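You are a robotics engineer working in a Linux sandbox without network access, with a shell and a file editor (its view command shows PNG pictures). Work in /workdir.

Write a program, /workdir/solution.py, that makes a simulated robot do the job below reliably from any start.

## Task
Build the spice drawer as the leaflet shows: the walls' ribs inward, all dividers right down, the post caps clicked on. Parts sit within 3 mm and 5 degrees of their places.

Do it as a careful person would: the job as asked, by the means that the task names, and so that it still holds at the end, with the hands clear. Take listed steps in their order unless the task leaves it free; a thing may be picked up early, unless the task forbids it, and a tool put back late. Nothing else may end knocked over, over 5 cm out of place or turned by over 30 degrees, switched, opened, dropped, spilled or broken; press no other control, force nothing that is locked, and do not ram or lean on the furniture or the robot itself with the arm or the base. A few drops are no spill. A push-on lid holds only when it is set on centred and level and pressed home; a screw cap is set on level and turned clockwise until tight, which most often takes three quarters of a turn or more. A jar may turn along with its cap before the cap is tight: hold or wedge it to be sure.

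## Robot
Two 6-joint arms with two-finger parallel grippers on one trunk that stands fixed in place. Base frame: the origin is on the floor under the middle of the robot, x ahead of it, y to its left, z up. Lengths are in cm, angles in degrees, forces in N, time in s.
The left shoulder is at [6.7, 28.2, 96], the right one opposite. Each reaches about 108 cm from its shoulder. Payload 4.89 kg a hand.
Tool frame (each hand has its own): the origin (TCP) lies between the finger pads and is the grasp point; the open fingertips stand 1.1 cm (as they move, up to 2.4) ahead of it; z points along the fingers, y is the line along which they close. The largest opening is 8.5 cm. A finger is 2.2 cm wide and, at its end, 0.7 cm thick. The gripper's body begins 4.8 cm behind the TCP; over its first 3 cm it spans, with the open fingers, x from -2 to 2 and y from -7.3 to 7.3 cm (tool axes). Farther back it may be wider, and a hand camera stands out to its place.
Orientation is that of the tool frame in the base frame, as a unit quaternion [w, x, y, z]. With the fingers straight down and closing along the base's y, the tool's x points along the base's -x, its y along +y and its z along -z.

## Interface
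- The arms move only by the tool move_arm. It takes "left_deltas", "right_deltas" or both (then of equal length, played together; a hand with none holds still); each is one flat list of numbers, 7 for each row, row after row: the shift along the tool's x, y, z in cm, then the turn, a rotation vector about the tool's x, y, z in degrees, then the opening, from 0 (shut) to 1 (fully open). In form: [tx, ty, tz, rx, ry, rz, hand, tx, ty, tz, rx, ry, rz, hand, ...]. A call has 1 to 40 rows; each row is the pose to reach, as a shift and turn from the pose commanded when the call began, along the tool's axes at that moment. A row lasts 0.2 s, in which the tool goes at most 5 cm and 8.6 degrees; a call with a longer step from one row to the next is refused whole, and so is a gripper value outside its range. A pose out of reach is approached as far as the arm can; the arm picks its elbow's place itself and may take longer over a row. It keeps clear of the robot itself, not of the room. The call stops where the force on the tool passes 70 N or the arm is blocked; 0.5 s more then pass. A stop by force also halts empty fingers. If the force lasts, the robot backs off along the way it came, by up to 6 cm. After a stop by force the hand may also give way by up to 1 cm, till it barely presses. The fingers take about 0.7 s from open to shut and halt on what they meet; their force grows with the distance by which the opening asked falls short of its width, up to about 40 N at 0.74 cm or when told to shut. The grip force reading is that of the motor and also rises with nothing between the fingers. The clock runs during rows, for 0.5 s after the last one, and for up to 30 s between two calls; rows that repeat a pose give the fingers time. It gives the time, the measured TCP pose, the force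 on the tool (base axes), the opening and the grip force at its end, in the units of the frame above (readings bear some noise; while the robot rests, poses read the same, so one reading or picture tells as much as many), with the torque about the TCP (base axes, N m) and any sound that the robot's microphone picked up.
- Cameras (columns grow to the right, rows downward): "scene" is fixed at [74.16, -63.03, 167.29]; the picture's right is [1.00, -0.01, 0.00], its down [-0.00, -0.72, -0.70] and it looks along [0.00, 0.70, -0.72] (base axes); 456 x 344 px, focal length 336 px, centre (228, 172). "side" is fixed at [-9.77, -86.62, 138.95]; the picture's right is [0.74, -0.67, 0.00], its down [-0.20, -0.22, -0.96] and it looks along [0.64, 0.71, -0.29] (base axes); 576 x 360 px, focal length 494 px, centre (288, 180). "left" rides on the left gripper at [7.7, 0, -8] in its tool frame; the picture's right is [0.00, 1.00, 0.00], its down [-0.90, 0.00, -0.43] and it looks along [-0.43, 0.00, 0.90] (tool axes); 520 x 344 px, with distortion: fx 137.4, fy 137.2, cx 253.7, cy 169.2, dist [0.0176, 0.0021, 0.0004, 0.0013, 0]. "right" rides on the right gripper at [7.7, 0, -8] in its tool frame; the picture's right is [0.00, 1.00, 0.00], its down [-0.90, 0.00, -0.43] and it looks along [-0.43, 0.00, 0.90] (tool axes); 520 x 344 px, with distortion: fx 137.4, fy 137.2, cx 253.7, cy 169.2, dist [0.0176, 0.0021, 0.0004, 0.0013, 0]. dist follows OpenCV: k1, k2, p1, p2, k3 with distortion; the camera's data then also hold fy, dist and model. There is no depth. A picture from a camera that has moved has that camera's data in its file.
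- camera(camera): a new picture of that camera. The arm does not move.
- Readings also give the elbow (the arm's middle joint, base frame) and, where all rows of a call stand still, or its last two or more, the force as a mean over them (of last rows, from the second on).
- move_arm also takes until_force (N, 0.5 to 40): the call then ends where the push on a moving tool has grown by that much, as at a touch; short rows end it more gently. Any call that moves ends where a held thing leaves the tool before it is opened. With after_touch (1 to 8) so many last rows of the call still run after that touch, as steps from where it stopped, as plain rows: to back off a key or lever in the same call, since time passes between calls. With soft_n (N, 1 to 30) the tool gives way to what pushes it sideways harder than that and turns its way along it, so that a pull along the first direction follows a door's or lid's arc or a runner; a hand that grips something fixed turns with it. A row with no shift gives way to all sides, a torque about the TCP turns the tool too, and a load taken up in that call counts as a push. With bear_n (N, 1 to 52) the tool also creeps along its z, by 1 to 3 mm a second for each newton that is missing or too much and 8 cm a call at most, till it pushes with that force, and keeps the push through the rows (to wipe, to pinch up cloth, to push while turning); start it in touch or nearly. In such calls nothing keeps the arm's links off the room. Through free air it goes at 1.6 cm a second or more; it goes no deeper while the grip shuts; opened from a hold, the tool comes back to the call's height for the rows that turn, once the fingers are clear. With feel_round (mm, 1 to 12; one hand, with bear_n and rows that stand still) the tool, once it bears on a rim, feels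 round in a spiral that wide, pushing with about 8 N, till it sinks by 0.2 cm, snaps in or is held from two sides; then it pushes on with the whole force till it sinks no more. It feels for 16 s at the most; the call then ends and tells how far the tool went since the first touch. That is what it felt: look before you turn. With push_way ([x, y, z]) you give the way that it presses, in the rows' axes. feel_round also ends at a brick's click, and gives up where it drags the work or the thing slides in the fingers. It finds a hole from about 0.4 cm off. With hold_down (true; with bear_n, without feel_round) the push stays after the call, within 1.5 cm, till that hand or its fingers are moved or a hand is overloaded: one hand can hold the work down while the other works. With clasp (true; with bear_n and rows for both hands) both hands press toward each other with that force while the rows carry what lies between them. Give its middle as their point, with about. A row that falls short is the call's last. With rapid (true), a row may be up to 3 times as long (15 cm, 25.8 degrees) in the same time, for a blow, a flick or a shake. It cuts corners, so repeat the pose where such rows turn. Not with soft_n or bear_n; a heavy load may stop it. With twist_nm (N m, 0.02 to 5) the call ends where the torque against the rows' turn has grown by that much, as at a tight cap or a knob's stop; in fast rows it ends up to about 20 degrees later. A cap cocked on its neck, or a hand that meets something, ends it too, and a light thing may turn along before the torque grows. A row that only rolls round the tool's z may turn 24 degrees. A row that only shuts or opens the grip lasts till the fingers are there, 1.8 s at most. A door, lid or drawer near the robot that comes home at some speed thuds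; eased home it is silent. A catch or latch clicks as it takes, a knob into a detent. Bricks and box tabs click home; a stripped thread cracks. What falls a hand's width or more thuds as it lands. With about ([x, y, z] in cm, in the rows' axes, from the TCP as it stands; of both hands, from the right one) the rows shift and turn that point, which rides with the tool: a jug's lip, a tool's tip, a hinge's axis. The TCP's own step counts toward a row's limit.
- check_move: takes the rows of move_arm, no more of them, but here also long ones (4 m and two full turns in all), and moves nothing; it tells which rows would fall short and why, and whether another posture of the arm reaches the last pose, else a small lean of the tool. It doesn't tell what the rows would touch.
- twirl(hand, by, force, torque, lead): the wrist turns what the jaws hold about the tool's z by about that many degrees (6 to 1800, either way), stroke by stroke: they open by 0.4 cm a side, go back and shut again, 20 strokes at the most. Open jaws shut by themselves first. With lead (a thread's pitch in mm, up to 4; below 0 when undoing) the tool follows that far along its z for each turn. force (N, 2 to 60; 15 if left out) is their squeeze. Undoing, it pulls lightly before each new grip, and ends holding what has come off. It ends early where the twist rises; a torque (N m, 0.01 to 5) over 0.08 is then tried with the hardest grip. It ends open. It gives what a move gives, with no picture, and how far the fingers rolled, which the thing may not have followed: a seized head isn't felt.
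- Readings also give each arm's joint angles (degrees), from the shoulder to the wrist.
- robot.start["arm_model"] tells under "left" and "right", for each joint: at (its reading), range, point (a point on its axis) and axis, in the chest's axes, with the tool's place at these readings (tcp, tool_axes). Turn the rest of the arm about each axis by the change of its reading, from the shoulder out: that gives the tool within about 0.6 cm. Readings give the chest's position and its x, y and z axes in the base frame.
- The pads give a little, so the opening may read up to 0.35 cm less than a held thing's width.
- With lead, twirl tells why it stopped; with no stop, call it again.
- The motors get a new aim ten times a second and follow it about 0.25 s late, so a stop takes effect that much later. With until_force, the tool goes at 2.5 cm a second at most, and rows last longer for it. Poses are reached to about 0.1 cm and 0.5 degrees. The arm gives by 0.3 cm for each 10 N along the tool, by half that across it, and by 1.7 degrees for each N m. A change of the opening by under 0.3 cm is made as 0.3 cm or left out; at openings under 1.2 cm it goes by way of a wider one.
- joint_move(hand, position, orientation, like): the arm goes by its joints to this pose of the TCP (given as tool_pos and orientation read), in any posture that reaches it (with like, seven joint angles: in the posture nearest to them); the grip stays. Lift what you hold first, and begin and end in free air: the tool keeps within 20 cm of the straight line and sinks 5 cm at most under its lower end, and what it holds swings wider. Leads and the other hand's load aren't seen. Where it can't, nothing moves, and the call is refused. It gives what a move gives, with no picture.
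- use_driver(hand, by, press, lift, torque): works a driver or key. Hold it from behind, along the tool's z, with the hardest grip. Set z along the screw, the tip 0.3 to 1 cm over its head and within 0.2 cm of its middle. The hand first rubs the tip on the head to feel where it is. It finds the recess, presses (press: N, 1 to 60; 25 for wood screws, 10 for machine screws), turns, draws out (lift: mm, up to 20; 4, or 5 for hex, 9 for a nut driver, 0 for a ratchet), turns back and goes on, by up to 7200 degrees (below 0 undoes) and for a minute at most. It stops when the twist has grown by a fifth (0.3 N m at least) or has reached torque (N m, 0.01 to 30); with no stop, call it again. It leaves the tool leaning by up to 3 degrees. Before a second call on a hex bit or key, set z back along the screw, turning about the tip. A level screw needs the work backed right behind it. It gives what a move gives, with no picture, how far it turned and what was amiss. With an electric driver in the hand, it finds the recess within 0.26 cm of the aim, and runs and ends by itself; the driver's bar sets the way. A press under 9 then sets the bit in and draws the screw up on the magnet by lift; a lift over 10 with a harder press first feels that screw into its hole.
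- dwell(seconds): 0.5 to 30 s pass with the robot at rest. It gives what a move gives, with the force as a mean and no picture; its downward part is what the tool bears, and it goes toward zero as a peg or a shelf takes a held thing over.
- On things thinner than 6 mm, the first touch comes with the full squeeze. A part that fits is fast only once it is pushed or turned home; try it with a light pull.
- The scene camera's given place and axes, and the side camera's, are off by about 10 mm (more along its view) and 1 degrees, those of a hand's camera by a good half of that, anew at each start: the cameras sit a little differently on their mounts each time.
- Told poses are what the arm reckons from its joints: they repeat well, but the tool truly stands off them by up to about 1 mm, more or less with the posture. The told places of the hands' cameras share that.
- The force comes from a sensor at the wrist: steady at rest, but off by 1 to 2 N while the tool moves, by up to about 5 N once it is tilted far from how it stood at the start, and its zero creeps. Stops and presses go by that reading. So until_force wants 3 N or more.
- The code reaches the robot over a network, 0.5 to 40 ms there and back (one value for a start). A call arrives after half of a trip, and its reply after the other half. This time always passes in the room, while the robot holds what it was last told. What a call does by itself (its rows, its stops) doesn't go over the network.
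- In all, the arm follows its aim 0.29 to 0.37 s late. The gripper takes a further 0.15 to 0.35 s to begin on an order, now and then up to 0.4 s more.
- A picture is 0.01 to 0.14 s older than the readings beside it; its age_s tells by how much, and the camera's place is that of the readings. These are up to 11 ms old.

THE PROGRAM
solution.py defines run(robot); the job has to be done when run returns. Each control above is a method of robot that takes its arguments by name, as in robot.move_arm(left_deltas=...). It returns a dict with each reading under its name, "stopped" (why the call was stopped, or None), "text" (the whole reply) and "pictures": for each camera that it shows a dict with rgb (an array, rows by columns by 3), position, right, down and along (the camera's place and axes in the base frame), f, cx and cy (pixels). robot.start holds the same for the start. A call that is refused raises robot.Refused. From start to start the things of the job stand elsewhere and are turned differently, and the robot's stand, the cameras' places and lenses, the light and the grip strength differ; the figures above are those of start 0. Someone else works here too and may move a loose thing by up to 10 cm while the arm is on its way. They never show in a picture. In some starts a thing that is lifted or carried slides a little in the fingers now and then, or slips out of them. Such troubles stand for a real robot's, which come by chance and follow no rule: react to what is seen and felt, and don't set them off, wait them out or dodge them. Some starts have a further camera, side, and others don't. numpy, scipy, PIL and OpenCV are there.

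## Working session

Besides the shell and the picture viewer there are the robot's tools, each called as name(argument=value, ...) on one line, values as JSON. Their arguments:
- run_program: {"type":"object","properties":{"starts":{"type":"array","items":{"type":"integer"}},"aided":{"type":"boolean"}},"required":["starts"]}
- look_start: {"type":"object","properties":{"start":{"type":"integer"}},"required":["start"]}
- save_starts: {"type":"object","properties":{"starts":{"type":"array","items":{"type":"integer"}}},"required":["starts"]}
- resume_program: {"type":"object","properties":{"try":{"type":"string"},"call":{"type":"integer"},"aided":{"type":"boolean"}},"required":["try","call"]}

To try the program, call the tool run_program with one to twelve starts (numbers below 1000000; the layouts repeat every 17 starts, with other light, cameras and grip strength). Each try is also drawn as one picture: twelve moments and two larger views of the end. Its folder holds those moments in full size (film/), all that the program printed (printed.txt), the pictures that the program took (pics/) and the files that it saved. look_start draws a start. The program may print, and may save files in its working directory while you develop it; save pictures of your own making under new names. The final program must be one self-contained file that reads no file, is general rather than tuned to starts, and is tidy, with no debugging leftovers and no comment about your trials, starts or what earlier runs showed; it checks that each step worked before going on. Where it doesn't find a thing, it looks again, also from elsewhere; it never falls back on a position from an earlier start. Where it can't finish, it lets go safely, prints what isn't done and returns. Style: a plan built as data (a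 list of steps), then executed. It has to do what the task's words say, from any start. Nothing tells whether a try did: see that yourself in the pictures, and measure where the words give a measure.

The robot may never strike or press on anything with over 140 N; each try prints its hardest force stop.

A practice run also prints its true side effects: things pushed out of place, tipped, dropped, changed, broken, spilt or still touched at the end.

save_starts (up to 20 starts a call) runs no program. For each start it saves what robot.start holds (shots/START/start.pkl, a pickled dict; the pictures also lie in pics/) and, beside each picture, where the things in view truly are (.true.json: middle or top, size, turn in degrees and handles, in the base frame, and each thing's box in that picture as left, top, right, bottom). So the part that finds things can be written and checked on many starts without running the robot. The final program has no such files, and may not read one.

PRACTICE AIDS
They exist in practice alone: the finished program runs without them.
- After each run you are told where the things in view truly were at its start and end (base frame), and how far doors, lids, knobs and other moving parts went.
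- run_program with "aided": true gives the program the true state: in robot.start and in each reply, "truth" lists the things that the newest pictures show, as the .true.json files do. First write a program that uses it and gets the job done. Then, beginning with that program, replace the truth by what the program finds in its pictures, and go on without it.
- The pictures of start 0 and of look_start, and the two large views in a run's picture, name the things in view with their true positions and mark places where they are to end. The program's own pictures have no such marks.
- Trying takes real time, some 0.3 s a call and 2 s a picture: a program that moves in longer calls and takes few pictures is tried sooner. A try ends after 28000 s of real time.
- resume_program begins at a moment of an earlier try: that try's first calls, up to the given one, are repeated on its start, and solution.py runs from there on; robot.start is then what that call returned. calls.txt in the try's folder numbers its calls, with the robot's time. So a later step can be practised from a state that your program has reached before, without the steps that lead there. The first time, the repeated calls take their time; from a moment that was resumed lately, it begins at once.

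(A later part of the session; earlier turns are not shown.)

```bash
cd /workdir; cat src/00_head.py src/10_geometry.py src/20_kit.py src/30_arm.py
```

```text
"""Builds the spice drawer with two arms and their hand cameras.

Every solid is a set of boxes; the same boxes serve to keep clear of things, to tell what
hides what, and to give the edges that are fitted to the pictures. Lengths are in cm, angles
in degrees, forces in N. The plan is a list of steps at the end of the file.
"""
import copy
import re

import cv2
import numpy as np
from scipy import sparse
from scipy.optimize import linear_sum_assignment
from scipy.sparse.csgraph import shortest_path
from scipy.spatial.transform import Rotation
from scipy.special import expit


class Trouble(Exception):
    """A step did not work out."""


class Lost(Trouble):
    """A part is not where it was thought to be."""


class NoWay(Trouble):
    """An arm cannot get to a pose."""
# ---------------------------------------------------------------------------------- geometry
# Poses are 4 x 4 matrices, single or stacked. A box is the matrix that maps the cube from
# -1 to 1 onto it.

NOTHING = np.zeros((0, 4, 4))


def grid(*values):
    """All combinations of the values, as one array for each argument."""
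    return np.array(np.meshgrid(*values), float).reshape(len(values), -1)


def vector(x=0.0, y=0.0, z=0.0):
    return np.stack(np.broadcast_arrays(x, y, z), -1).astype(float)


def length(vectors):
    return np.linalg.norm(vectors, axis=-1)


def unit(vectors):
    return vectors / np.maximum(length(vectors), 1e-12)[..., None]


def dot(a, b):
    return (a * b).sum(-1)


def frame(x_axis, y_axis, z_axis, origin):
    top = np.stack(np.broadcast_arrays(x_axis, y_axis, z_axis, origin), -1)
    return np.concatenate([top, np.broadcast_to([0.0, 0, 0, 1], (*top.shape[:-2], 1, 4))], -2)


def from_twist(twist):
    """The pose for a shift and a rotation vector."""
    twist = np.asarray(twist, float)
    axes = Rotation.from_rotvec(twist[..., 3:].reshape(-1, 3), degrees=True).as_matrix()
    axes = axes.reshape(*twist.shape[:-1], 3, 3)
    return frame(axes[..., 0], axes[..., 1], axes[..., 2], twist[..., :3])


def to_twist(poses):
    turns = Rotation.from_matrix(poses[..., :3, :3].reshape(-1, 3, 3)).as_rotvec(degrees=True)
    return np.concatenate([spot(poses), turns.reshape(spot(poses).shape)], -1)


def shift(x=0.0, y=0.0, z=0.0):
    return frame(*np.eye(3), vector(x, y, z))


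def turn(x=0.0, y=0.0, z=0.0):
    turns = vector(x, y, z)
    return from_twist(np.concatenate([0 * turns, turns], -1))


def spot(poses):
    return poses[..., :3, 3]


def between(a, b):
    """Pose b in the axes of pose a."""
    return np.linalg.inv(a) @ b


def carry(pose, points):
    return points @ pose[:3, :3].T + spot(pose)


def chain(*stacks):
    """All products that take one pose from each stack."""
    out = np.eye(4)[None]
    for stack in stacks:
        out = (out[:, None] @ np.reshape(stack, (-1, 4, 4))).reshape(-1, 4, 4)
    return out


def box(x, y, z):
    """A box from three spans, each a pair of limits or a half width."""
    low, high = np.array([(-s, s) if np.isscalar(s) else s for s in (x, y, z)], float).T
    return frame(*np.diag(abs(high - low) / 2), (low + high) / 2)


def swollen(boxes, by):
    out = np.array(boxes)
    out[..., :3, :3] *= 1 + by / np.linalg.norm(out[..., :3, :3], axis=-2, keepdims=True)
    return out


def lowest(boxes):
    """The height of the lowest corner of each set of boxes."""
    return (boxes[..., 2, 3] - abs(boxes[..., 2, :3]).sum(-1)).min(-1)


def inside(points, boxes):
    out = np.zeros(len(points), bool)
    for one in boxes:
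        out |= (abs(carry(np.linalg.inv(one), points)) < 1).all(1)
    return out


def near_edges(points, boxes, distance):
    """Which points lie within about that distance of an edge of a box."""
    to_cube = np.linalg.inv(boxes)
    halves = np.linalg.norm(boxes[:, :3, :3], axis=1)[..., None]
    outside = (abs(to_cube[:, :3, :3] @ points.T + spot(to_cube)[..., None]) - 1) * halves
    return ((outside < distance).all(1) & ((outside > -distance).sum(1) > 1)).any(0)


def first_hits(eye, points, boxes):
    """At what share of the way from the eye to each point a box is met; 1 where none is."""
    to_cube = np.linalg.inv(boxes).astype(np.float32)
    start = (to_cube[:, :3, :3] @ eye + spot(to_cube)).astype(np.float32)[..., None]
    rate = 1 / (to_cube[:, :3, :3] @ (points - eye).T.astype(np.float32) + 1e-9)
    enter, leave = (-start * rate - abs(rate)).max(1), (-start * rate + abs(rate)).min(1)
    return np.where((enter < leave) & (enter > 0), enter, 1).min(0, initial=1)


def screened(eye, points, boxes):
    """Which points a box hides from the eye."""
    return first_hits(eye, points, swollen(boxes, -0.04)) < 1


def separation(a, b):
    """For pairs of boxes, the widest gap along any separating axis; negative in overlap."""
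    u, v = a[:, :3, :3].swapaxes(1, 2), b[:, :3, :3].swapaxes(1, 2)
    sides = np.concatenate([u, v], 1)
    crossed = np.cross(u[:, :, None], v[:, None]).reshape(-1, 9, 3) + 1e-9
    axes = unit(np.concatenate([sides, crossed], 1))
    spans = abs(axes @ sides.swapaxes(1, 2)).sum(-1)
    return (abs(dot(axes, (spot(b) - spot(a))[:, None])) - spans).max(-1)


def clearance(moving, fixed, enough=2.5):
    """For each set of moving boxes, its distance from the fixed ones, up to enough."""
    out = np.full(len(moving), float(enough))
    for first in range(0, len(moving), 300):
        some, near = moving[first:first + 300], True
        for k in range(3):
            extents = abs(some[..., k, :3]).sum(-1)[..., None] + abs(fixed[:, k, :3]).sum(-1)
            near = near & (abs(some[..., k, 3, None] - fixed[:, k, 3]) < extents + enough)
        sets, movers, others = np.nonzero(near)
        np.minimum.at(out, first + sets, separation(some[sets, movers], fixed[others]))
    return out
# --------------------------------------------------------------------------------------- kit
# A part's z points up as it is built in, and the fingers close along its y. Its origin is the
# middle of the face that it rests on; the base's origin is the middle of its top.

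def creases(solids, cuts):
    """Points on the edges of the solids less the cuts, each with the edge's direction."""
    found = []
    for one in [*solids, *cuts]:
        for k in range(3):
            along, u, v = np.roll(one[:3, :3].T, -k, 0)
            count = round(4 * length(along) ** 0.5)
            line = spot(one) + np.outer((2 * np.arange(count) + 1) / count - 1, along)
            corners = [(i, j) for i in (-1, 1) for j in (-1, 1)]
            points = np.concatenate([line + i * u + j * v for i, j in corners])
            around = [points + 0.02 * (i * unit(u) + j * unit(v)) for i, j in corners]
            filled = sum(inside(p, solids) & ~inside(p, cuts) for p in around)
            found += [[*p, *unit(along)] for p in points[filled % 2 == 1]]
    return np.array(found)


def rim(radius, height, count):
    hoop = turn(z=np.arange(count) * 360 / count) @ shift(x=radius, z=height)
    return np.hstack([spot(hoop), hoop[:, :3, 1]])


def placed(edges, pose):
    return carry(pose, edges[:, :3]), edges[:, 3:] @ pose[:3, :3].T


class Kind:
    """The shape of a part. Spins leave it as it is; flips leave it nearly so. Contrast tells how
    well its edges show in pictures."""

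    def __init__(self, name, solids, cuts=(), spins=2, edges=None, wooden=False, contrast=1):
        self.name, self.wooden, self.contrast = name, wooden, contrast
        self.solids = np.array(solids)
        self.length, self.width, self.height = 2 * np.diag(self.solids[0])[:3]
        self.top = (self.solids[:, 2, 3] + self.solids[:, 2, 2]).max()
        self.edges = creases(self.solids, cuts) if edges is None else edges
        self.plate = self.width < 1
        self.outline = creases(self.solids[:1], ()) if self.plate else self.edges
        self.spins = turn(z=np.arange(spins) * 360 / spins)
        self.flips = chain(turn(z=[0, 180] if spins == 1 else 0),
                           [np.eye(4), shift(z=self.height) @ turn(y=180)])

    def joined(self, other, pose):
        """This shape with another one set on it."""
        edges = np.vstack([self.edges, np.hstack(placed(other.edges, pose))])
        return Kind(self.name, [*self.solids, *(pose @ other.solids)], edges=edges)


def wall(name, span, slots):
    ribs = [box((x + s * 0.35, x + s * 0.75), (0.4, 1.1), (0, 5)) for x in slots for s in (-1, 1)]
    return Kind(name, [box(span / 2, 0.4, (0, 7)), *ribs], spins=1)


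def divider(name, span, slots, heights):
    cuts = [box((x - 0.35, x + 0.35), 0.3, heights) for x in slots]
    return Kind(name, [box(span / 2, 0.3, (0, 5))], cuts, wooden=True)


CORNERS = [(12, 15), (12, -15), (-12, 15), (-12, -15)]
ROWS = (0, 5.8, -5.8)
COLUMNS = (2.92, -2.92, 8.76, -8.76)
QUARTERS = turn(z=np.arange(4) * 90)

BASE = Kind("base", [box(13.8, 16.8, (-1.6, 0))],
            [shift(x, y) @ box(0.675, 0.675, (-1.6, 0)) for x, y in CORNERS])
BASE.edges = BASE.edges[BASE.edges[:, 2] > -0.01]
POST = Kind("post",
            [box(1.4, 1.4, (0, 7)), box(0.625, 0.625, (-1.2, 0)), box(0.37, 0.37, (7, 7.9))],
            QUARTERS @ box((0.6, 1.4), 0.45, (0, 7)), spins=4, contrast=0.8)
CAP = Kind("cap", turn(z=np.arange(4) * 45) @ box(1.25, 0.52, (0, 1.2)), spins=24,
           edges=np.vstack([rim(1.36, 0.06, 24), rim(1.33, 1.15, 24)]))
CAP.length, CAP.width, CAP.top = 2.8, 2.8, 1.3
LONG_WALL = wall("long wall", 28.6, COLUMNS)
SHORT_WALL = wall("short wall", 22.6, ROWS)
LONG_DIVIDER = divider("long divider", 29.0, COLUMNS, (2.5, 5))
CROSS_DIVIDER = divider("cross divider", 23.0, ROWS, (0, 2.5))
WALLS = (LONG_WALL, SHORT_WALL)
DIVIDERS = (LONG_DIVIDER, CROSS_DIVIDER)

# The places of the parts on the base; a wall's ribs are on its +y side.
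HOMES = {
    POST: [shift(x, y) for x, y in CORNERS],
    LONG_WALL: [shift(x=-12) @ turn(z=-90), shift(x=12) @ turn(z=90)],
    SHORT_WALL: [shift(y=15) @ turn(z=180), shift(y=-15)],
    CAP: [shift(x, y, 7) for x, y in CORNERS],
    LONG_DIVIDER: [shift(x=x) @ turn(z=90) for x in ROWS],
    CROSS_DIVIDER: [shift(y=y) for y in COLUMNS],
}

# The work place, measured from the base as it is laid out.
WORKTOP = 91.0
FURNITURE = np.array([
    box((-20.3, 43), (-200, 46.5), (-90, -1.6)),         # counter
    box((43, 60), 200, (-90, 150)),                      # wall
    box((10, 43), (-200, 50), (49.5, 130)),              # wall cabinet
    box((5.5, 10), (-200, 50), (52.5, 130)),             # its handles
    box((-20, 43), (-200, -50), (-1.6, 4)),              # the neighbouring kit
    box((21, 43), (-200, -45), (-1.6, 25)),              # its leaflet
    shift(22.6, 0, -1.6) @ turn(y=31.3) @ box((-0.1, 6), 22, (0, 31.5)),    # the leaflet
])
STANDS = np.array([
    box((-15.2, -11.5), (22.5, 33), (-1.6, 0)),          # post holders
    box((-15.2, -11.5), (-33, -22.5), (-1.6, 0)),
    box((0.3, 2.1), (19.6, 38), (-1.6, 0.6)),            # the rails of the racks
    box((11.9, 13.7), (19.6, 38), (-1.6, 0.6)),
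    box((-2.6, -0.8), (-41.6, -19.6), (-1.6, 0.6)),
    box((14.8, 16.6), (-41.6, -19.6), (-1.6, 0.6)),
])


class Thing:
    """Something whose pose is found from pictures: a part, or a camera on its mount."""

    def __init__(self, kind, pose):
        self.kind, self.pose = kind, pose

    @property
    def boxes(self):
        return self.pose @ self.kind.solids

    @property
    def middle(self):
        return spot(self.pose @ shift(z=self.kind.height / 2))
# --------------------------------------------------------------------------------------- arms
# A posture is (azimuth, shoulder, elbow, pitch, lean, roll) in radians.

UPPER_ARM, FOREARM, WRIST_SIDE, WRIST_OUT, HAND = 42.5, 39.2, 13.3, 10.0, 24.2
WIDEST = 8.5
STIFFNESS = 20
UP = vector(z=1)
DOWN = turn(y=180)
CAMERA = shift(7.7, 0, -8) @ turn(y=-25.43) @ turn(z=90)


def fingertip(gap):
    """How far the fingertips stand ahead of the TCP."""
    return np.sqrt(5.75 ** 2 - (gap / 2 - 0.55) ** 2) - 3.3


def hand_boxes(gap):
    """The hand in tool axes; the first four boxes are the fingers."""
    tip, half = fingertip(gap), gap / 2
    halves = np.array([box(1.1, (half, half + 0.85), (tip - 1, tip)),
                       box(1.1, (half, half + 1.3), (tip - 3.8, tip - 1)),
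                       box(1.6, (half, half + 3), (tip - 5.8, tip - 3.7)),
                       box(2, (0, 4.4 + 0.68 * half), (-6.5, min(tip - 5.8, -3.8)))])
    return np.array([*(side @ one for one in halves for side in turn(z=[0, 180])),
                     box(2, 6.4 + 0.21 * half, (-10, -6.3)),
                     box(4, 4, (-31, -7.8)),
                     box((3, 10.5), 2.4, (-12.8, -7.2)),
                     box((-5.7, -3), 2.6, (-12.8, -7.8))])


def effort(poses):
    """The rows at full speed from the first pose to each later one."""
    steps = to_twist(between(poses[:-1], poses[1:]))
    rows = np.maximum(length(steps[:, :3]) / 4.5, length(steps[:, 3:]) / 7.8)
    return np.r_[0, np.cumsum(rows + 1e-9)]


def eased(poses, pace):
    """Shares of the way along the poses, one a row, that start and end gently."""
    rows = effort(poses) / pace
    count = np.arange(1, np.ceil(rows[-1] + 2) + 1)
    speed = np.minimum(np.minimum(count, count[::-1]) / 3, 1)
    return np.interp(np.cumsum(speed) / speed.sum() * rows[-1], rows,
                     np.linspace(0, 1, len(poses)))


class Arm:
    def __init__(self, robot, name):
        self.robot, self.name = robot, name
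        self.side = 1 if name == "left" else -1
        self.shoulder = vector(6, 42 * self.side, 96)
        self.reply, self.bias = robot.start, np.eye(4)
        self.aim = self.pose
        self.opening = min(self.gap, WIDEST)
        self.mount = Thing(None, np.eye(4))
        self.held = self.hold = self.view = None
        self.clicks = 0

    @property
    def pose(self):
        w, x, y, z = self.reply[f"{self.name}_orientation"]
        axes = Rotation.from_quat([x, y, z, w]).as_matrix()
        return self.bias @ frame(*axes.T, np.array(self.reply[f"{self.name}_tool_pos"], float))

    @property
    def gap(self):
        return float(self.reply[f"{self.name}_finger_gap"])

    @property
    def pitch(self):
        """By how much a load on one end of the held part turns it off its aim."""
        return to_twist(between(self.aim @ self.hold, self.pose @ self.hold))[4]

    def posture(self, poses):
        """The postures for tool poses, and whether each is within reach and range."""
        x, y, z = (poses[..., :3, k] for k in range(3))
        wrist = spot(poses) - HAND * z - self.shoulder
        radius = np.maximum(length(wrist[..., :2]), WRIST_SIDE)
        azimuth = (np.arctan2(wrist[..., 1], wrist[..., 0])
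                   + self.side * np.arcsin(WRIST_SIDE / radius))
        ahead = vector(np.cos(azimuth), np.sin(azimuth))
        pitch = np.arctan2(dot(z, ahead), -z[..., 2])
        out = ahead * np.cos(pitch)[..., None] + UP * np.sin(pitch)[..., None]
        u, v = dot(wrist - WRIST_OUT * out, ahead), (wrist - WRIST_OUT * out)[..., 2]
        bend = (u * u + v * v - UPPER_ARM ** 2 - FOREARM ** 2) / (2 * UPPER_ARM * FOREARM)
        elbow = np.arccos(np.clip(bend, -1, 1))
        lift = np.arctan2(u, v) - np.arctan2(FOREARM * np.sin(elbow),
                                             UPPER_ARM + FOREARM * np.cos(elbow))
        lean = np.arcsin(np.clip(dot(z, np.cross(UP, ahead)), -1, 1))
        roll = np.arctan2(-dot(y, out), -dot(x, out))
        angles = np.stack([azimuth, lift, elbow, pitch, lean, roll], -1)
        low, high = np.radians([(-80, -60, 14, -75, -68, -171), (80, 100, 150, 100, 68, 171)])
        return angles, ((angles > low) & (angles < high)).all(-1) & (wrist[..., 0] > 22)

    def strain(self, poses):
        """How far the wrist is bent for tool poses; infinite where the arm cannot get."""
        angles, reached = self.posture(poses)
        return np.where(reached, dot(angles[..., 3:] ** 2, (1, 1.5, 0.2)), np.inf)

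    def skeleton(self, angles):
        """For postures, the tool's poses and the boxes of the arm's links."""
        azimuth, lift, elbow, pitch, lean, roll = np.degrees(np.moveaxis(angles, -1, 0))
        inward = -self.side
        upper = shift(*self.shoulder) @ turn(z=azimuth) @ turn(y=lift)
        fore = upper @ shift(z=UPPER_ARM) @ turn(y=elbow)
        wrist = fore @ shift(0, inward * WRIST_SIDE, FOREARM) @ turn(y=-lift - elbow - pitch)
        tool = wrist @ shift(x=WRIST_OUT) @ turn(x=lean) @ DOWN @ turn(z=-roll) @ shift(z=HAND)
        links = [upper @ box(6.5, (inward * 6, inward * 21), (-6, UPPER_ARM + 6.5)),
                 fore @ box(5.5, 7, (-6, FOREARM + 4.5)),
                 wrist @ box(4.8, (-inward * WRIST_SIDE, 0), 4.8),
                 wrist @ box((-6, WRIST_OUT), 4.8, 4.8)]
        return tool, np.stack(links, -3)

    def sweep(self, poses, gap):
        """The boxes of the arm and hand at each of the tool poses."""
        links = self.skeleton(self.posture(poses)[0])[1]
        return np.concatenate([links, poses[:, None] @ hand_boxes(gap)], 1)

    def boxes(self):
        return self.sweep(self.pose[None], self.gap)[0]

    def play(self, poses, **options):
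        """Runs through the tool poses, one a row. Returns False if the call was stopped."""
        for first in range(0, len(poses), 40):
            batch = poses[first:first + 40]
            rows = np.c_[to_twist(between(self.aim, batch)), [self.opening / WIDEST] * len(batch)]
            try:
                self.reply = self.robot.move_arm(
                    **{f"{self.name}_deltas": rows.ravel().tolist()}, **options)
            except self.robot.Refused as refusal:
                raise Trouble(f"a move was refused: {refusal}") from refusal
            self.aim = self.pose if self.reply["stopped"] else batch[-1]
            self.clicks += len(re.findall(r"heard:.*(snap|click)", self.reply["text"]))
            if self.held:
                self.held.pose = self.pose @ self.hold
                if self.gap < 0.3 or "left the tool" in str(self.reply["stopped"]):
                    name, self.held = self.held.kind.name, None
                    raise Lost(f"a {name} slipped out of the {self.name} hand")
            if self.reply["stopped"]:
                return False
        return True

    def glide(self, poses):
        """Plays a way through free air, and checks that the tool came to its end."""
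        done = self.play(np.array([*poses, poses[-1]]))
        miss = to_twist(between(self.aim, self.pose))
        close = length(miss[:3]) < 0.3 and length(miss[3:]) < 1
        self.aim = self.aim @ from_twist(0.4 * miss) if close else self.pose
        if not done or length(miss[:3]) > 1 or length(miss[3:]) > 2.5:
            raise Trouble(f"the {self.name} arm was held up")

    def line(self, goal, pace):
        """The rows of a straight way to the goal."""
        shares = eased(np.array([self.aim, goal]), pace)
        return self.aim @ from_twist(shares[:, None] * to_twist(between(self.aim, goal)))

    def feel(self, goal, force, pace=0.1):
        """Goes straight toward the goal till the push grows by force. Returns the way left."""
        start, way = self.aim, to_twist(between(self.aim, goal))
        if not self.play(self.line(goal, pace), until_force=force):
            gone = spot(between(start, self.pose))
            self.aim = start @ from_twist(way * dot(gone, way[:3]) / dot(way[:3], way[:3]))
        return length(spot(goal) - spot(self.pose))

    def grip(self, opening):
        if opening != self.opening:
            self.opening = opening
            self.play(np.array([self.aim] * 3))

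    def wipe(self, way, force):
        """From a touch, goes a level way while it bears down with this force."""
        rows = self.line(shift(*way) @ self.aim, 0.08)
        self.play(np.array([self.aim] * 3 + [*rows]), bear_n=force,
                  push_way=(-UP @ self.aim[:3, :3]).tolist())
        self.aim = self.pose

    def press(self, force):
        """From a touch, bears down with about this force and eases off again. Returns the
        tool's pose under the load."""
        rows = shift(z=np.linspace(0, -force / STIFFNESS, 2 + round(force / 6))) @ self.aim
        self.play(np.array([*rows[1:], rows[-1]]))
        loaded = self.pose
        self.play(self.line(shift(z=loaded[2, 3] - rows[0][2, 3]) @ rows[0], 0.15))
        return loaded
```

```bash
cd /workdir; cat src/40_vision.py src/50_cell.py
```

```text
# ------------------------------------------------------------------------------------ vision

def squares(v):
    """The six distinct products of a vector's components."""
    return v[..., [0, 1, 2, 0, 0, 1]] * v[..., [0, 1, 2, 1, 2, 2]]


class View:
    """An undistorted picture of a hand camera, with the arms that stood in it."""

    def __init__(self, picture, arm, arms):
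        u, _, v = np.linalg.svd(np.array([picture[k] for k in ("right", "down", "along")]))
        self.told = arm.bias @ frame(*(u @ v), np.array(picture["position"], float))
        self.mount, self.arms = arm.mount, arms
        self.lens = np.array([[picture["f"], 0, picture["cx"]],
                              [0, picture["fy"], picture["cy"]], [0, 0, 1]])
        rgb = np.asarray(picture["rgb"], np.float32)
        maps = cv2.initUndistortRectifyMap(self.lens, np.array(picture["dist"], float), None,
                                           self.lens, rgb.shape[1::-1], cv2.CV_32FC1)
        self.image = cv2.remap(rgb, *maps, cv2.INTER_CUBIC, borderMode=cv2.BORDER_REPLICATE)
        self.filled = cv2.erode(cv2.remap(np.ones_like(maps[0]), *maps, cv2.INTER_NEAREST),
                                np.ones((7, 7)), borderValue=0)
        steps = length(self.image[2:] - self.image[:-2]) / 2
        self.faint = 1.5 + 1.5 * np.percentile(steps, 30)

    @property
    def pose(self):
        return self.told @ self.mount.pose

    def project(self, points):
        scaled = carry(np.linalg.inv(self.pose), points) @ self.lens.T
        return np.where(scaled[..., 2:] > 1, scaled[..., :2] / np.maximum(scaled[..., 2:], 1), -9)

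    def rays(self, pixels):
        to_room = self.pose[:3, :3] @ np.linalg.inv(self.lens)
        return unit(vector(pixels[..., 0], pixels[..., 1], 1) @ to_room.T)

    def segments(self):
        """The long straight edges in the picture, each as the rays to its two ends."""
        grey = np.sqrt(255 * self.image.clip(0, 255).mean(-1)).astype(np.uint8)
        ends = cv2.createLineSegmentDetector().detect(grey)[0]
        ends = np.reshape([] if ends is None else ends, (-1, 2, 2))
        return self.rays(ends[length(ends[:, 0] - ends[:, 1]) > 20])

    @staticmethod
    def sample(image, pixels, how=cv2.INTER_LINEAR):
        return cv2.remap(image, pixels.astype(np.float32), None, how)

    def shows(self, points, directions, solids):
        """Which of these edge points are in sight."""
        if not len(points):
            return np.zeros(0, bool)
        eye = spot(self.pose)
        seen = ((self.sample(self.filled, self.project(points)[None])[0] > 0.5)
                & (abs(dot(unit(points - eye), directions)) < 0.96))
        seen[seen] = ~screened(eye, points[seen], np.concatenate([self.arms, solids]))
        return seen

    def slant(self, points, directions):
        """Where edge points lie in the picture, which way the edge and its normal run there,
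        and by how many pixels the edge moves for each cm."""
        pixels = self.project(points)
        rates = (self.project(points[:, None] + 0.01 * np.eye(3)) - pixels[:, None]) / 0.01
        along = unit((directions[:, :, None] * rates).sum(1))
        across = along[:, ::-1] * (-1, 1)
        return pixels, along, across, dot(rates, across[:, None])

    def match(self, points, directions, reach):
        """Seeks the picture's edge beside each edge point. Gives the offset in pixels, how sure
        the match is, and the rates of slant."""
        pixels, along, across, rates = self.slant(points, directions)
        steps = np.arange(-reach - 1, reach + 1.1, 0.5)
        line = pixels[:, None] + steps[:, None] * across[:, None]
        strips = [self.sample(self.image, line + k * along[:, None], cv2.INTER_CUBIC)
                  for k in (-1, 0, 1)]
        profile = sum(strips) / 3
        slope = length(profile[:, 2:] - profile[:, :-2])
        skew = length(strips[2] - strips[0])[:, 2:-2] / 2
        left, middle, right = slope[:, :-2], slope[:, 1:-1], slope[:, 2:]
        sure = np.maximum(middle - 2 * skew - self.faint / 2, 0)
        sure = sure / (sure + self.faint * reach ** 2 / 2.25) * (middle >= left) * (middle > right)
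        best = np.arange(len(points)), (sure * np.exp(-(steps[2:-2] / reach) ** 2)).argmax(1)
        bulge = np.minimum(left - 2 * middle + right, -1e-6)[best]
        offset = steps[2:-2][best[1]] + np.clip((left - right)[best] / bulge, -1, 1) / 4
        return offset, sure[best], rates

    def edge_tensors(self, blur, known):
        """For each pixel, a quadratic form that tells how well a direction in space runs along
        the picture's edge there. The edges of the arms and of known solids are left out."""
        smooth = cv2.GaussianBlur(self.image, (0, 0), 0.7)
        dy, dx = np.gradient(smooth, axis=(0, 1))
        slope = np.sqrt(dot(dx, dx) + dot(dy, dy))
        angle = np.arctan2(2 * dot(dx, dy), dot(dx, dx) - dot(dy, dy)) / 2
        pixels = np.dstack(np.indices(slope.shape)[::-1])
        across = np.dstack([np.cos(angle), np.sin(angle)])
        crest = ((slope >= self.sample(slope, pixels + across))
                 & (slope >= self.sample(slope, pixels - across))
                 & (slope > self.faint) & (self.filled > 0))
        rays = self.rays(pixels[crest])
        normals = unit(np.cross(rays, self.rays(pixels[crest] + across[crest, ::-1] * (-1, 1))))
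        eye = spot(self.pose)
        hits = eye + 99 * rays * first_hits(eye, eye + 99 * rays, swollen(known, 0.15))[:, None]
        weight = ((1 - self.faint / slope[crest]) * ~near_edges(hits, known, 0.2)
                  * ~screened(eye, eye + 22 * rays, swollen(self.arms, 0.3)))
        tensors = np.zeros((*slope.shape, 6), np.float32)
        tensors[crest] = weight[:, None] * (squares(np.cross(normals, rays)) - squares(normals))
        return cv2.GaussianBlur(tensors, (0, 0), blur) * 2.5 * blur


def leverage(pose, points, rates):
    """The pixels by which edges move for each cm and degree of a twist of the pose."""
    rates = rates @ pose[:3, :3]
    return np.hstack([rates, np.radians(np.cross(carry(np.linalg.inv(pose), points), rates))])


def sightings(pose, edges, view, solids, reach):
    points, directions = placed(edges, pose)
    seen = view.shows(points, directions, solids)
    if not seen.any():
        return points[seen], np.zeros(0), np.zeros(0), points[seen]
    return points[seen], *view.match(points[seen], directions[seen], reach)


def refine(doubts, views, others, reaches=(3, 2, 1.5)):
    """Fits the poses of parts and camera mounts to the pictures' edges. Doubts gives, for each
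    of them, how far it may be off along and about its own axes. Others may hide them."""
    things = list(doubts)
    parts = [thing for thing in things if thing.kind]
    first = np.array([thing.pose for thing in things])
    stiffness = np.concatenate([doubts[thing] for thing in things]) ** -2.0
    for reach in reaches:
        solids = np.concatenate([others, *(part.boxes for part in parts)])
        found = []
        for view in views:
            for part in parts:
                points, offset, sure, rates = sightings(part.pose, part.kind.edges, view,
                                                        solids, reach)
                levers = np.zeros((len(points), len(things), 6))
                levers[:, things.index(part)] = leverage(part.pose, points, rates)
                if view.mount in doubts:
                    levers[:, things.index(view.mount)] = -leverage(view.pose, points, rates)
                found.append((levers.reshape(-1, 6 * len(things)), offset, sure))
        levers, offset, sure = (np.concatenate(column) for column in zip(*found))
        moved = to_twist(between(first, np.array([thing.pose for thing in things]))).ravel()
        step = np.zeros(len(moved))
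        for softness in (0.6, 0.4, 0.3, 0.25, 0.2):
            weight = 2 * sure / (1 + ((offset - levers @ step) / (softness * reach)) ** 2)
            step = np.linalg.solve(levers.T * weight @ levers + np.diag(stiffness),
                                   levers.T * weight @ offset - stiffness * moved)
        for thing, twist in zip(things, step.reshape(-1, 6)):
            thing.pose = thing.pose @ from_twist(twist)


def evidence(part, edges, views, others):
    """How many of the part's edge points the pictures confirm, and how many they show."""
    solids = np.concatenate([others, part.boxes])
    found = [sightings(part.pose, edges, view, solids, 1.5) for view in views]
    return (sum(sure @ np.exp(-(offset / 0.9) ** 2) for _, offset, sure, _ in found),
            sum(len(points) for points, *_ in found))


def agreement(part, edges, views, others):
    confirmed, shown = evidence(part, edges, views, others)
    return confirmed / (shown + 10) / part.kind.contrast


def quality(part, views, others):
    """The confirmed share of a part's edges, or of a plate's outline where that is clearer."""
    return max(agreement(part, edges, views, others)
               for edges in (part.kind.edges, part.kind.outline)[:1 + part.kind.plate])


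def novelty(part, views, others):
    """The share of a part's outline that the pictures confirm and no other solid explains."""
    edges = part.kind.outline
    borrowed = near_edges(carry(part.pose, edges[:, :3]), others, 0.7)
    confirmed, shown = evidence(part, edges[~borrowed], views, others)
    shown += evidence(part, edges[borrowed], views, others)[1]
    return confirmed / (shown + (50 if part.kind.plate else 10)) / part.kind.contrast


def settle(part, doubt, views, others, tries, moves=np.eye(4)):
    """Fits a part from first guesses around each of the moves and keeps the best fit. Returns
    its quality."""
    scatter = np.random.default_rng(0).uniform(-1, 1, (tries, 6)) * doubt
    scatter *= np.linspace(0, 1.5, tries)[:, None] ** 0.5
    fits = [Thing(part.kind, pose) for pose in chain(part.pose, moves, from_twist(scatter))]
    for fit in fits:
        refine({fit: doubt}, views, others, (5, 3, 2, 1.5))
    counts = np.array([evidence(fit, part.kind.edges, views, others) for fit in fits])
    part.pose = fits[np.argmax(counts @ (1, -0.25))].pose
    refine({part: doubt}, views, others, (1.5, 1.5))
    return quality(part, views, others)


def reconsider(part, doubt, views, others, tries, moves):
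    """Fits a part where it is thought to be, unless it fits clearly better after one of the
    moves. Returns the quality of the fit."""
    rival = Thing(part.kind, part.pose)
    mark = settle(part, doubt, views, others, tries)
    better = settle(rival, doubt, views, others, 1, moves)
    if better > 1.15 * mark:
        part.pose, mark = rival.pose, better
    return mark


def right_colour(kind, poses, views):
    """For each pose, whether the colour seen there suits the kind: wood, or else grey, which is
    dark but for the posts."""
    crown = shift(x=np.linspace(-0.3, 0.3, 5) * kind.length, z=kind.height - 0.2)
    points = spot(poses[:, None] @ (shift(z=np.arange(2, 7)) if kind is POST else crown))
    shown, suited = 0, 0
    for view in views if len(poses) else ():
        red, _, blue = np.moveaxis(view.sample(view.image, view.project(points)), -1, 0)
        seen = view.shows(points.reshape(-1, 3), 0 * UP, view.arms).reshape(red.shape)
        wood = red - blue > 0.12 * (red + blue + 20)
        suits = wood if kind.wooden else ~wood & ((red + blue < 300) | (kind is POST))
        shown, suited = shown + seen.sum(1), suited + (seen & suits).sum(1)
    return np.broadcast_to(suited > (0.15 if kind is POST else 0.4) * shown, len(poses))


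def upturned(cap, views, others):
    """Whether the dark hole shows on the face of a cap that is taken for its top."""
    vote = 0
    for view in views:
        facing = unit(spot(view.pose) - cap.middle) @ cap.pose[:3, 2]
        hole, ring = (carry(cap.pose, rim(radius, 1.22 * (facing > 0), 12)[:, :3])
                      for radius in (0.15, 0.85))
        if abs(facing) > 0.45 and view.shows(hole, 0 * UP, others).all():
            inner, outer = view.sample(view.image, view.project(np.array([hole, ring]))).mean(-1)
            vote += facing * (0.72 - inner.mean() / max(np.median(outer), 1))
    return vote > 0


class EdgeField:
    """The edges of several pictures, cast back into the space over a patch of the worktop."""

    def __init__(self, views, low, high, pitch=0.25, blur=1.0, known=NOTHING):
        self.views, self.pitch = views, pitch
        self.tensors = [view.edge_tensors(blur, known) for view in views]
        self.xs, self.ys = (np.arange(a, b, pitch) for a, b in zip(low, high))
        self.layers = {}

    def layer(self, level):
        if level not in self.layers:
            grid = vector(self.xs[:, None], self.ys, WORKTOP + level * self.pitch)
            self.layers[level] = sum(view.sample(tensors, view.project(grid))
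                                     for view, tensors in zip(self.views, self.tensors))
        return self.layers[level]

    def response(self, kind, attitude):
        """How well the pictures bear out a part in this attitude at each spot of the patch."""
        part = Thing(kind, attitude)
        points, directions = placed(kind.outline, attitude)
        eyes = part.middle + spot(turn(z=np.arange(6) * 60) @ shift(12, 0, 22))
        shown = np.mean([~screened(eye, points, part.boxes) for eye in eyes], 0) ** 2
        cells = np.round((points - WORKTOP * UP) / self.pitch).astype(int)
        forms = (squares(directions) * (1, 1, 1, 2, 2, 2)).astype(np.float32)
        margin, size = abs(cells[:, :2]).max(), (len(self.xs), len(self.ys))
        total, fields = np.zeros(np.add(size, 2 * margin), np.float32), {}
        for (i, j, level), form, share in zip(cells, forms, shown):
            if share > 0.2:
                key = (level, *form.round(2))
                if key not in fields:
                    fields[key] = self.layer(level) @ form
                total[margin - i:margin - i + size[0], margin - j:margin - j + size[1]] += (
                    np.float32(share) * fields[key])
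        return total[margin:-margin, margin:-margin] / shown[shown > 0.2].sum()

    def candidates(self, kind, attitudes, count, spacing=1.0):
        """The likeliest poses of a part, best first."""
        best = np.full((len(self.xs), len(self.ys)), -9, np.float32)
        choice = np.zeros(best.shape, int)
        for k, attitude in enumerate(attitudes):
            response = self.response(kind, attitude)
            choice[response > best] = k
            best = np.maximum(best, response)
        window = np.ones((2 * round(spacing / self.pitch) + 1,) * 2)
        i, j = np.nonzero(best >= cv2.dilate(best, window))
        order = np.argsort(-best[i, j])[:count]
        i, j = i[order], j[order]
        return shift(self.xs[i], self.ys[j]) @ attitudes[choice[i, j]]

    def support(self, points, directions):
        """For rows of edge points, how well the pictures bear each row out."""
        forms, total = squares(directions) * (1, 1, 1, 2, 2, 2), 0
        for view, tensors in zip(self.views, self.tensors):
            total += np.maximum(dot(view.sample(tensors, view.project(points)), forms), 0).mean(-1)
        return total

    def lines(self, count):
        """The straight edges in space that most views agree on, best first, each as a pose at
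        its middle with x along it."""
        segments = [view.segments() for view in self.views]
        eyes = np.repeat([spot(view.pose) for view in self.views], list(map(len, segments)), 0)
        rays = np.concatenate(segments)
        normals = unit(np.cross(rays[:, 0], rays[:, 1]))
        depth = dot(normals, eyes - eyes[:, None])[..., None] / (
            np.einsum("jk,iek->ije", normals, rays) + 1e-9)
        ends = eyes[:, None, None] + depth[..., None] * rays[:, None]
        low, high = (self.xs[0], self.ys[0], WORKTOP - 1), (self.xs[-1], self.ys[-1], WORKTOP + 20)
        good = ((ends > low) & (ends < high) & (depth[..., None] > 5)).all((2, 3))
        i, j = np.nonzero(np.triu(good & good.T & (abs(normals @ normals.T) < 0.97)))
        ends = np.concatenate([ends[i, j], ends[j, i]], 1)
        along = unit(np.cross(normals[i], normals[j]))
        places = dot(ends, along[:, None])
        spans = np.ptp(places, axis=1)
        overlap = abs(places[:, 0] - places[:, 1]) + abs(places[:, 2] - places[:, 3]) - spans
        keep = (overlap > 4) & (spans < 40)
        middles, along, spans = ends[keep].mean(1), along[keep], spans[keep]
        votes = []
        for view, own in zip(self.views, segments):
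            toward = middles - spot(view.pose)
            planes = unit(np.cross(toward, along))
            agree = (abs(planes @ own[:, 0].T) < 0.008) & (abs(planes @ own[:, 1].T) < 0.008)
            cone = np.cos(np.arctan(0.6 * spans / length(toward)))
            near = unit(toward) @ unit(own.sum(1)).T > cone[:, None]
            votes.append(sparse.csr_array(agree & near))
        votes, found = sparse.hstack(votes, "csr"), []
        weights = length(rays[:, 0] - rays[:, 1]) ** 0.5
        for _ in range(min(count, len(spans))):
            k = np.argmax(votes @ weights)
            weights[votes[[k]].indices] = 0
            across = unit(np.cross(UP, along[k]))
            found.append(frame(along[k], across, np.cross(along[k], across), middles[k]))
        return np.reshape(found, (-1, 4, 4))

    def plates(self, kind, lines):
        """The likeliest poses of a plate that has one of the lines for a long edge."""
        def best(poses):
            axes = poses[:, :3, :3].swapaxes(1, 2)
            points = kind.outline[:, :3] @ axes + spot(poses)[:, None]
            return poses[self.support(points, kind.outline[:, 3:] @ axes).argmax()]

        rolls = chain(turn(x=np.arange(0, 360, 3)), shift(y=[-kind.width / 2, kind.width / 2]))
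        slides = shift(x=np.arange(-12, 12.1, 0.3))
        poses = np.reshape([best(best(line @ rolls) @ slides) for line in lines], (-1, 4, 4))
        return poses @ kind.flips[1 * (poses[:, 2, 2] < 0)]
# ------------------------------------------------------------------------------------ moving

class Cell:
    """The robot and what it knows to stand around it."""

    def __init__(self, robot):
        self.robot = robot
        self.arms = [Arm(robot, "left"), Arm(robot, "right")]
        self.parts, self.base, self.layout = [], None, None
        self.fixed = np.array([box((50, 150), 200, (0, WORKTOP + 10)),
                               box((75, 150), 200, (WORKTOP + 50, 250))])
        self.random = np.random.default_rng(0)

    def other(self, arm):
        return self.arms[self.arms[0] is arm]

    def solids(self, without=()):
        things = [thing for thing in (self.base, *self.parts) if thing and thing not in without]
        return np.concatenate([self.fixed, *(thing.boxes for thing in things)])

    def sweep(self, arm, poses):
        """The boxes of the arm, its hand and its load at each of the tool poses."""
        if not arm.held:
            return arm.sweep(poses, arm.opening)
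        load = poses[:, None] @ arm.hold @ arm.held.kind.solids
        return np.concatenate([arm.sweep(poses, arm.gap), load], 1)

    def room(self, arm, poses, alone=False):
        """The arm's distance from everything else at each pose; -1 where it cannot get."""
        others = [self.solids([arm.held])]
        if not alone:
            others.append(swollen(self.other(arm).boxes(), 1.5))
        free = clearance(self.sweep(arm, poses), np.concatenate(others))
        return np.where(arm.posture(poses)[1], free, -1)

    def park(self, arm):
        berth = shift(48, 50 * arm.side, WORKTOP + 26) @ turn(y=-15) @ DOWN
        if length(spot(arm.aim) - spot(berth)) > 1:
            self.follow_route(arm, berth)

    def make_way(self, arm, poses):
        """Parks the other arm if it is idle and stands where this one is going."""
        other = self.other(arm)
        if not other.held and clearance(self.sweep(arm, poses), other.boxes(), 5).min() < 4:
            self.park(other)

    def waypoints(self, arm, ends, count):
        """Free poses above, behind and between the two ends of a way."""
        backs, ups = grid((0, -4, -10), (3, 6, 9, 13))
        near = [*chain(shift(backs, 0, ups), ends), *chain(ends, shift(z=[-4, -9]))]
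        first, last = arm.posture(ends)[0]
        shares = self.random.uniform(-0.4, 1.4, (count, 1)).clip(0, 1)
        angles = first + shares * (last - first)
        angles[:, 3:5] *= self.random.uniform(0, 1.2, (count, 1)).clip(0, 1)
        back, up = (-4, 14) if arm.held and count < 100 else (-20, 24)
        offsets = self.random.uniform((back, -12, -3), (4, 12, up), (count, 3))
        poses = np.concatenate([near, shift(*offsets.T) @ arm.skeleton(angles)[0]])
        if arm.held:
            x, y, _ = spot(between(self.layout, poses @ arm.hold)).T
            inland = (x > min(x[0] - 1, -15)) & (abs(y) < max(abs(y[0]) + 1, 42))
            poses = poses[inland]
        return poses[self.room(arm, poses) > 0.5]

    def route(self, arm, goal, count):
        """The rows of a free way to the goal through a roadmap, or None."""
        ends = np.array([arm.aim, goal])
        nodes = np.concatenate([ends, self.waypoints(arm, ends, count)]) if count else ends
        angles, slack = arm.posture(nodes)[0], self.room(arm, ends) - 0.15
        cost = 2 + np.maximum(length(spot(nodes)[:, None] - spot(nodes)) / 4.5,
                              length(angles[:, None, 3:] - angles[:, 3:]) * 7.3)

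        def leg(i, j, shares):
            return arm.skeleton(angles[i] + shares[:, None] * (angles[j] - angles[i]))[0]

        def passable(i, j):
            poses = leg(i, j, np.linspace(0, 1, int(4 * cost[i, j])))
            away = length(spot(poses)[:, None] - spot(ends))
            return (self.room(arm, poses) > np.minimum((slack + 0.1 * away).min(1), 1.5)).all()

        checked = set()
        for _ in range(4 * count + 1):
            before = shortest_path(cost, indices=1, return_predecessors=True)[1]
            if before[0] < 0:
                return None
            legs = [(0, before[0])]
            while legs[-1][1] != 1:
                legs.append((legs[-1][1], before[legs[-1][1]]))
            for i, j in legs:
                if (i, j) not in checked and not passable(i, j):
                    cost[i, j] = cost[j, i] = np.inf
                    break
                checked.add((i, j))
            else:
                pace, fine = 0.75 if arm.held else 1, np.linspace(0, 1, 40)
                return np.concatenate([leg(i, j, eased(leg(i, j, fine), pace)) for i, j in legs])
        return None

    def follow_route(self, arm, goal, counts=(0, 30, 100, 250, 400)):
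        for count in counts if self.room(arm, goal[None])[0] > 0 else ():
            rows = self.route(arm, goal, count)
            if rows is not None:
                return arm.glide(rows)
        raise NoWay(f"the {arm.name} arm has no free way")

    def travel(self, arm, goal, **options):
        """Takes the tool through free air to the goal, with the other arm out of the way."""
        first, last = arm.posture(np.array([arm.aim, goal]))[0]
        poses = arm.skeleton(np.linspace(first, last, 8))[0]
        self.make_way(arm, chain(shift(z=[0, 6]), poses))
        try:
            self.follow_route(arm, goal, **options)
        except NoWay:
            if self.other(arm).held:
                raise
            self.park(self.other(arm))
            self.follow_route(arm, goal, **options)

    def back_out(self, arm, distance=5):
        """Draws the hand straight back or up, whichever leaves it more room."""
        steps = np.linspace(0.2, 1, 5) * distance
        ways = [arm.aim @ shift(z=-steps), shift(z=steps) @ arm.aim,
                shift(-0.5 * steps, 0, steps) @ arm.aim, shift(x=-steps) @ arm.aim]
        rooms = np.array([self.room(arm, way) for way in ways])
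        way = ways[np.argmax(rooms.mean(1) + 3 * rooms.min(1) - np.arange(4) * 0.3)]
        arm.feel(way[-1], 25)
```

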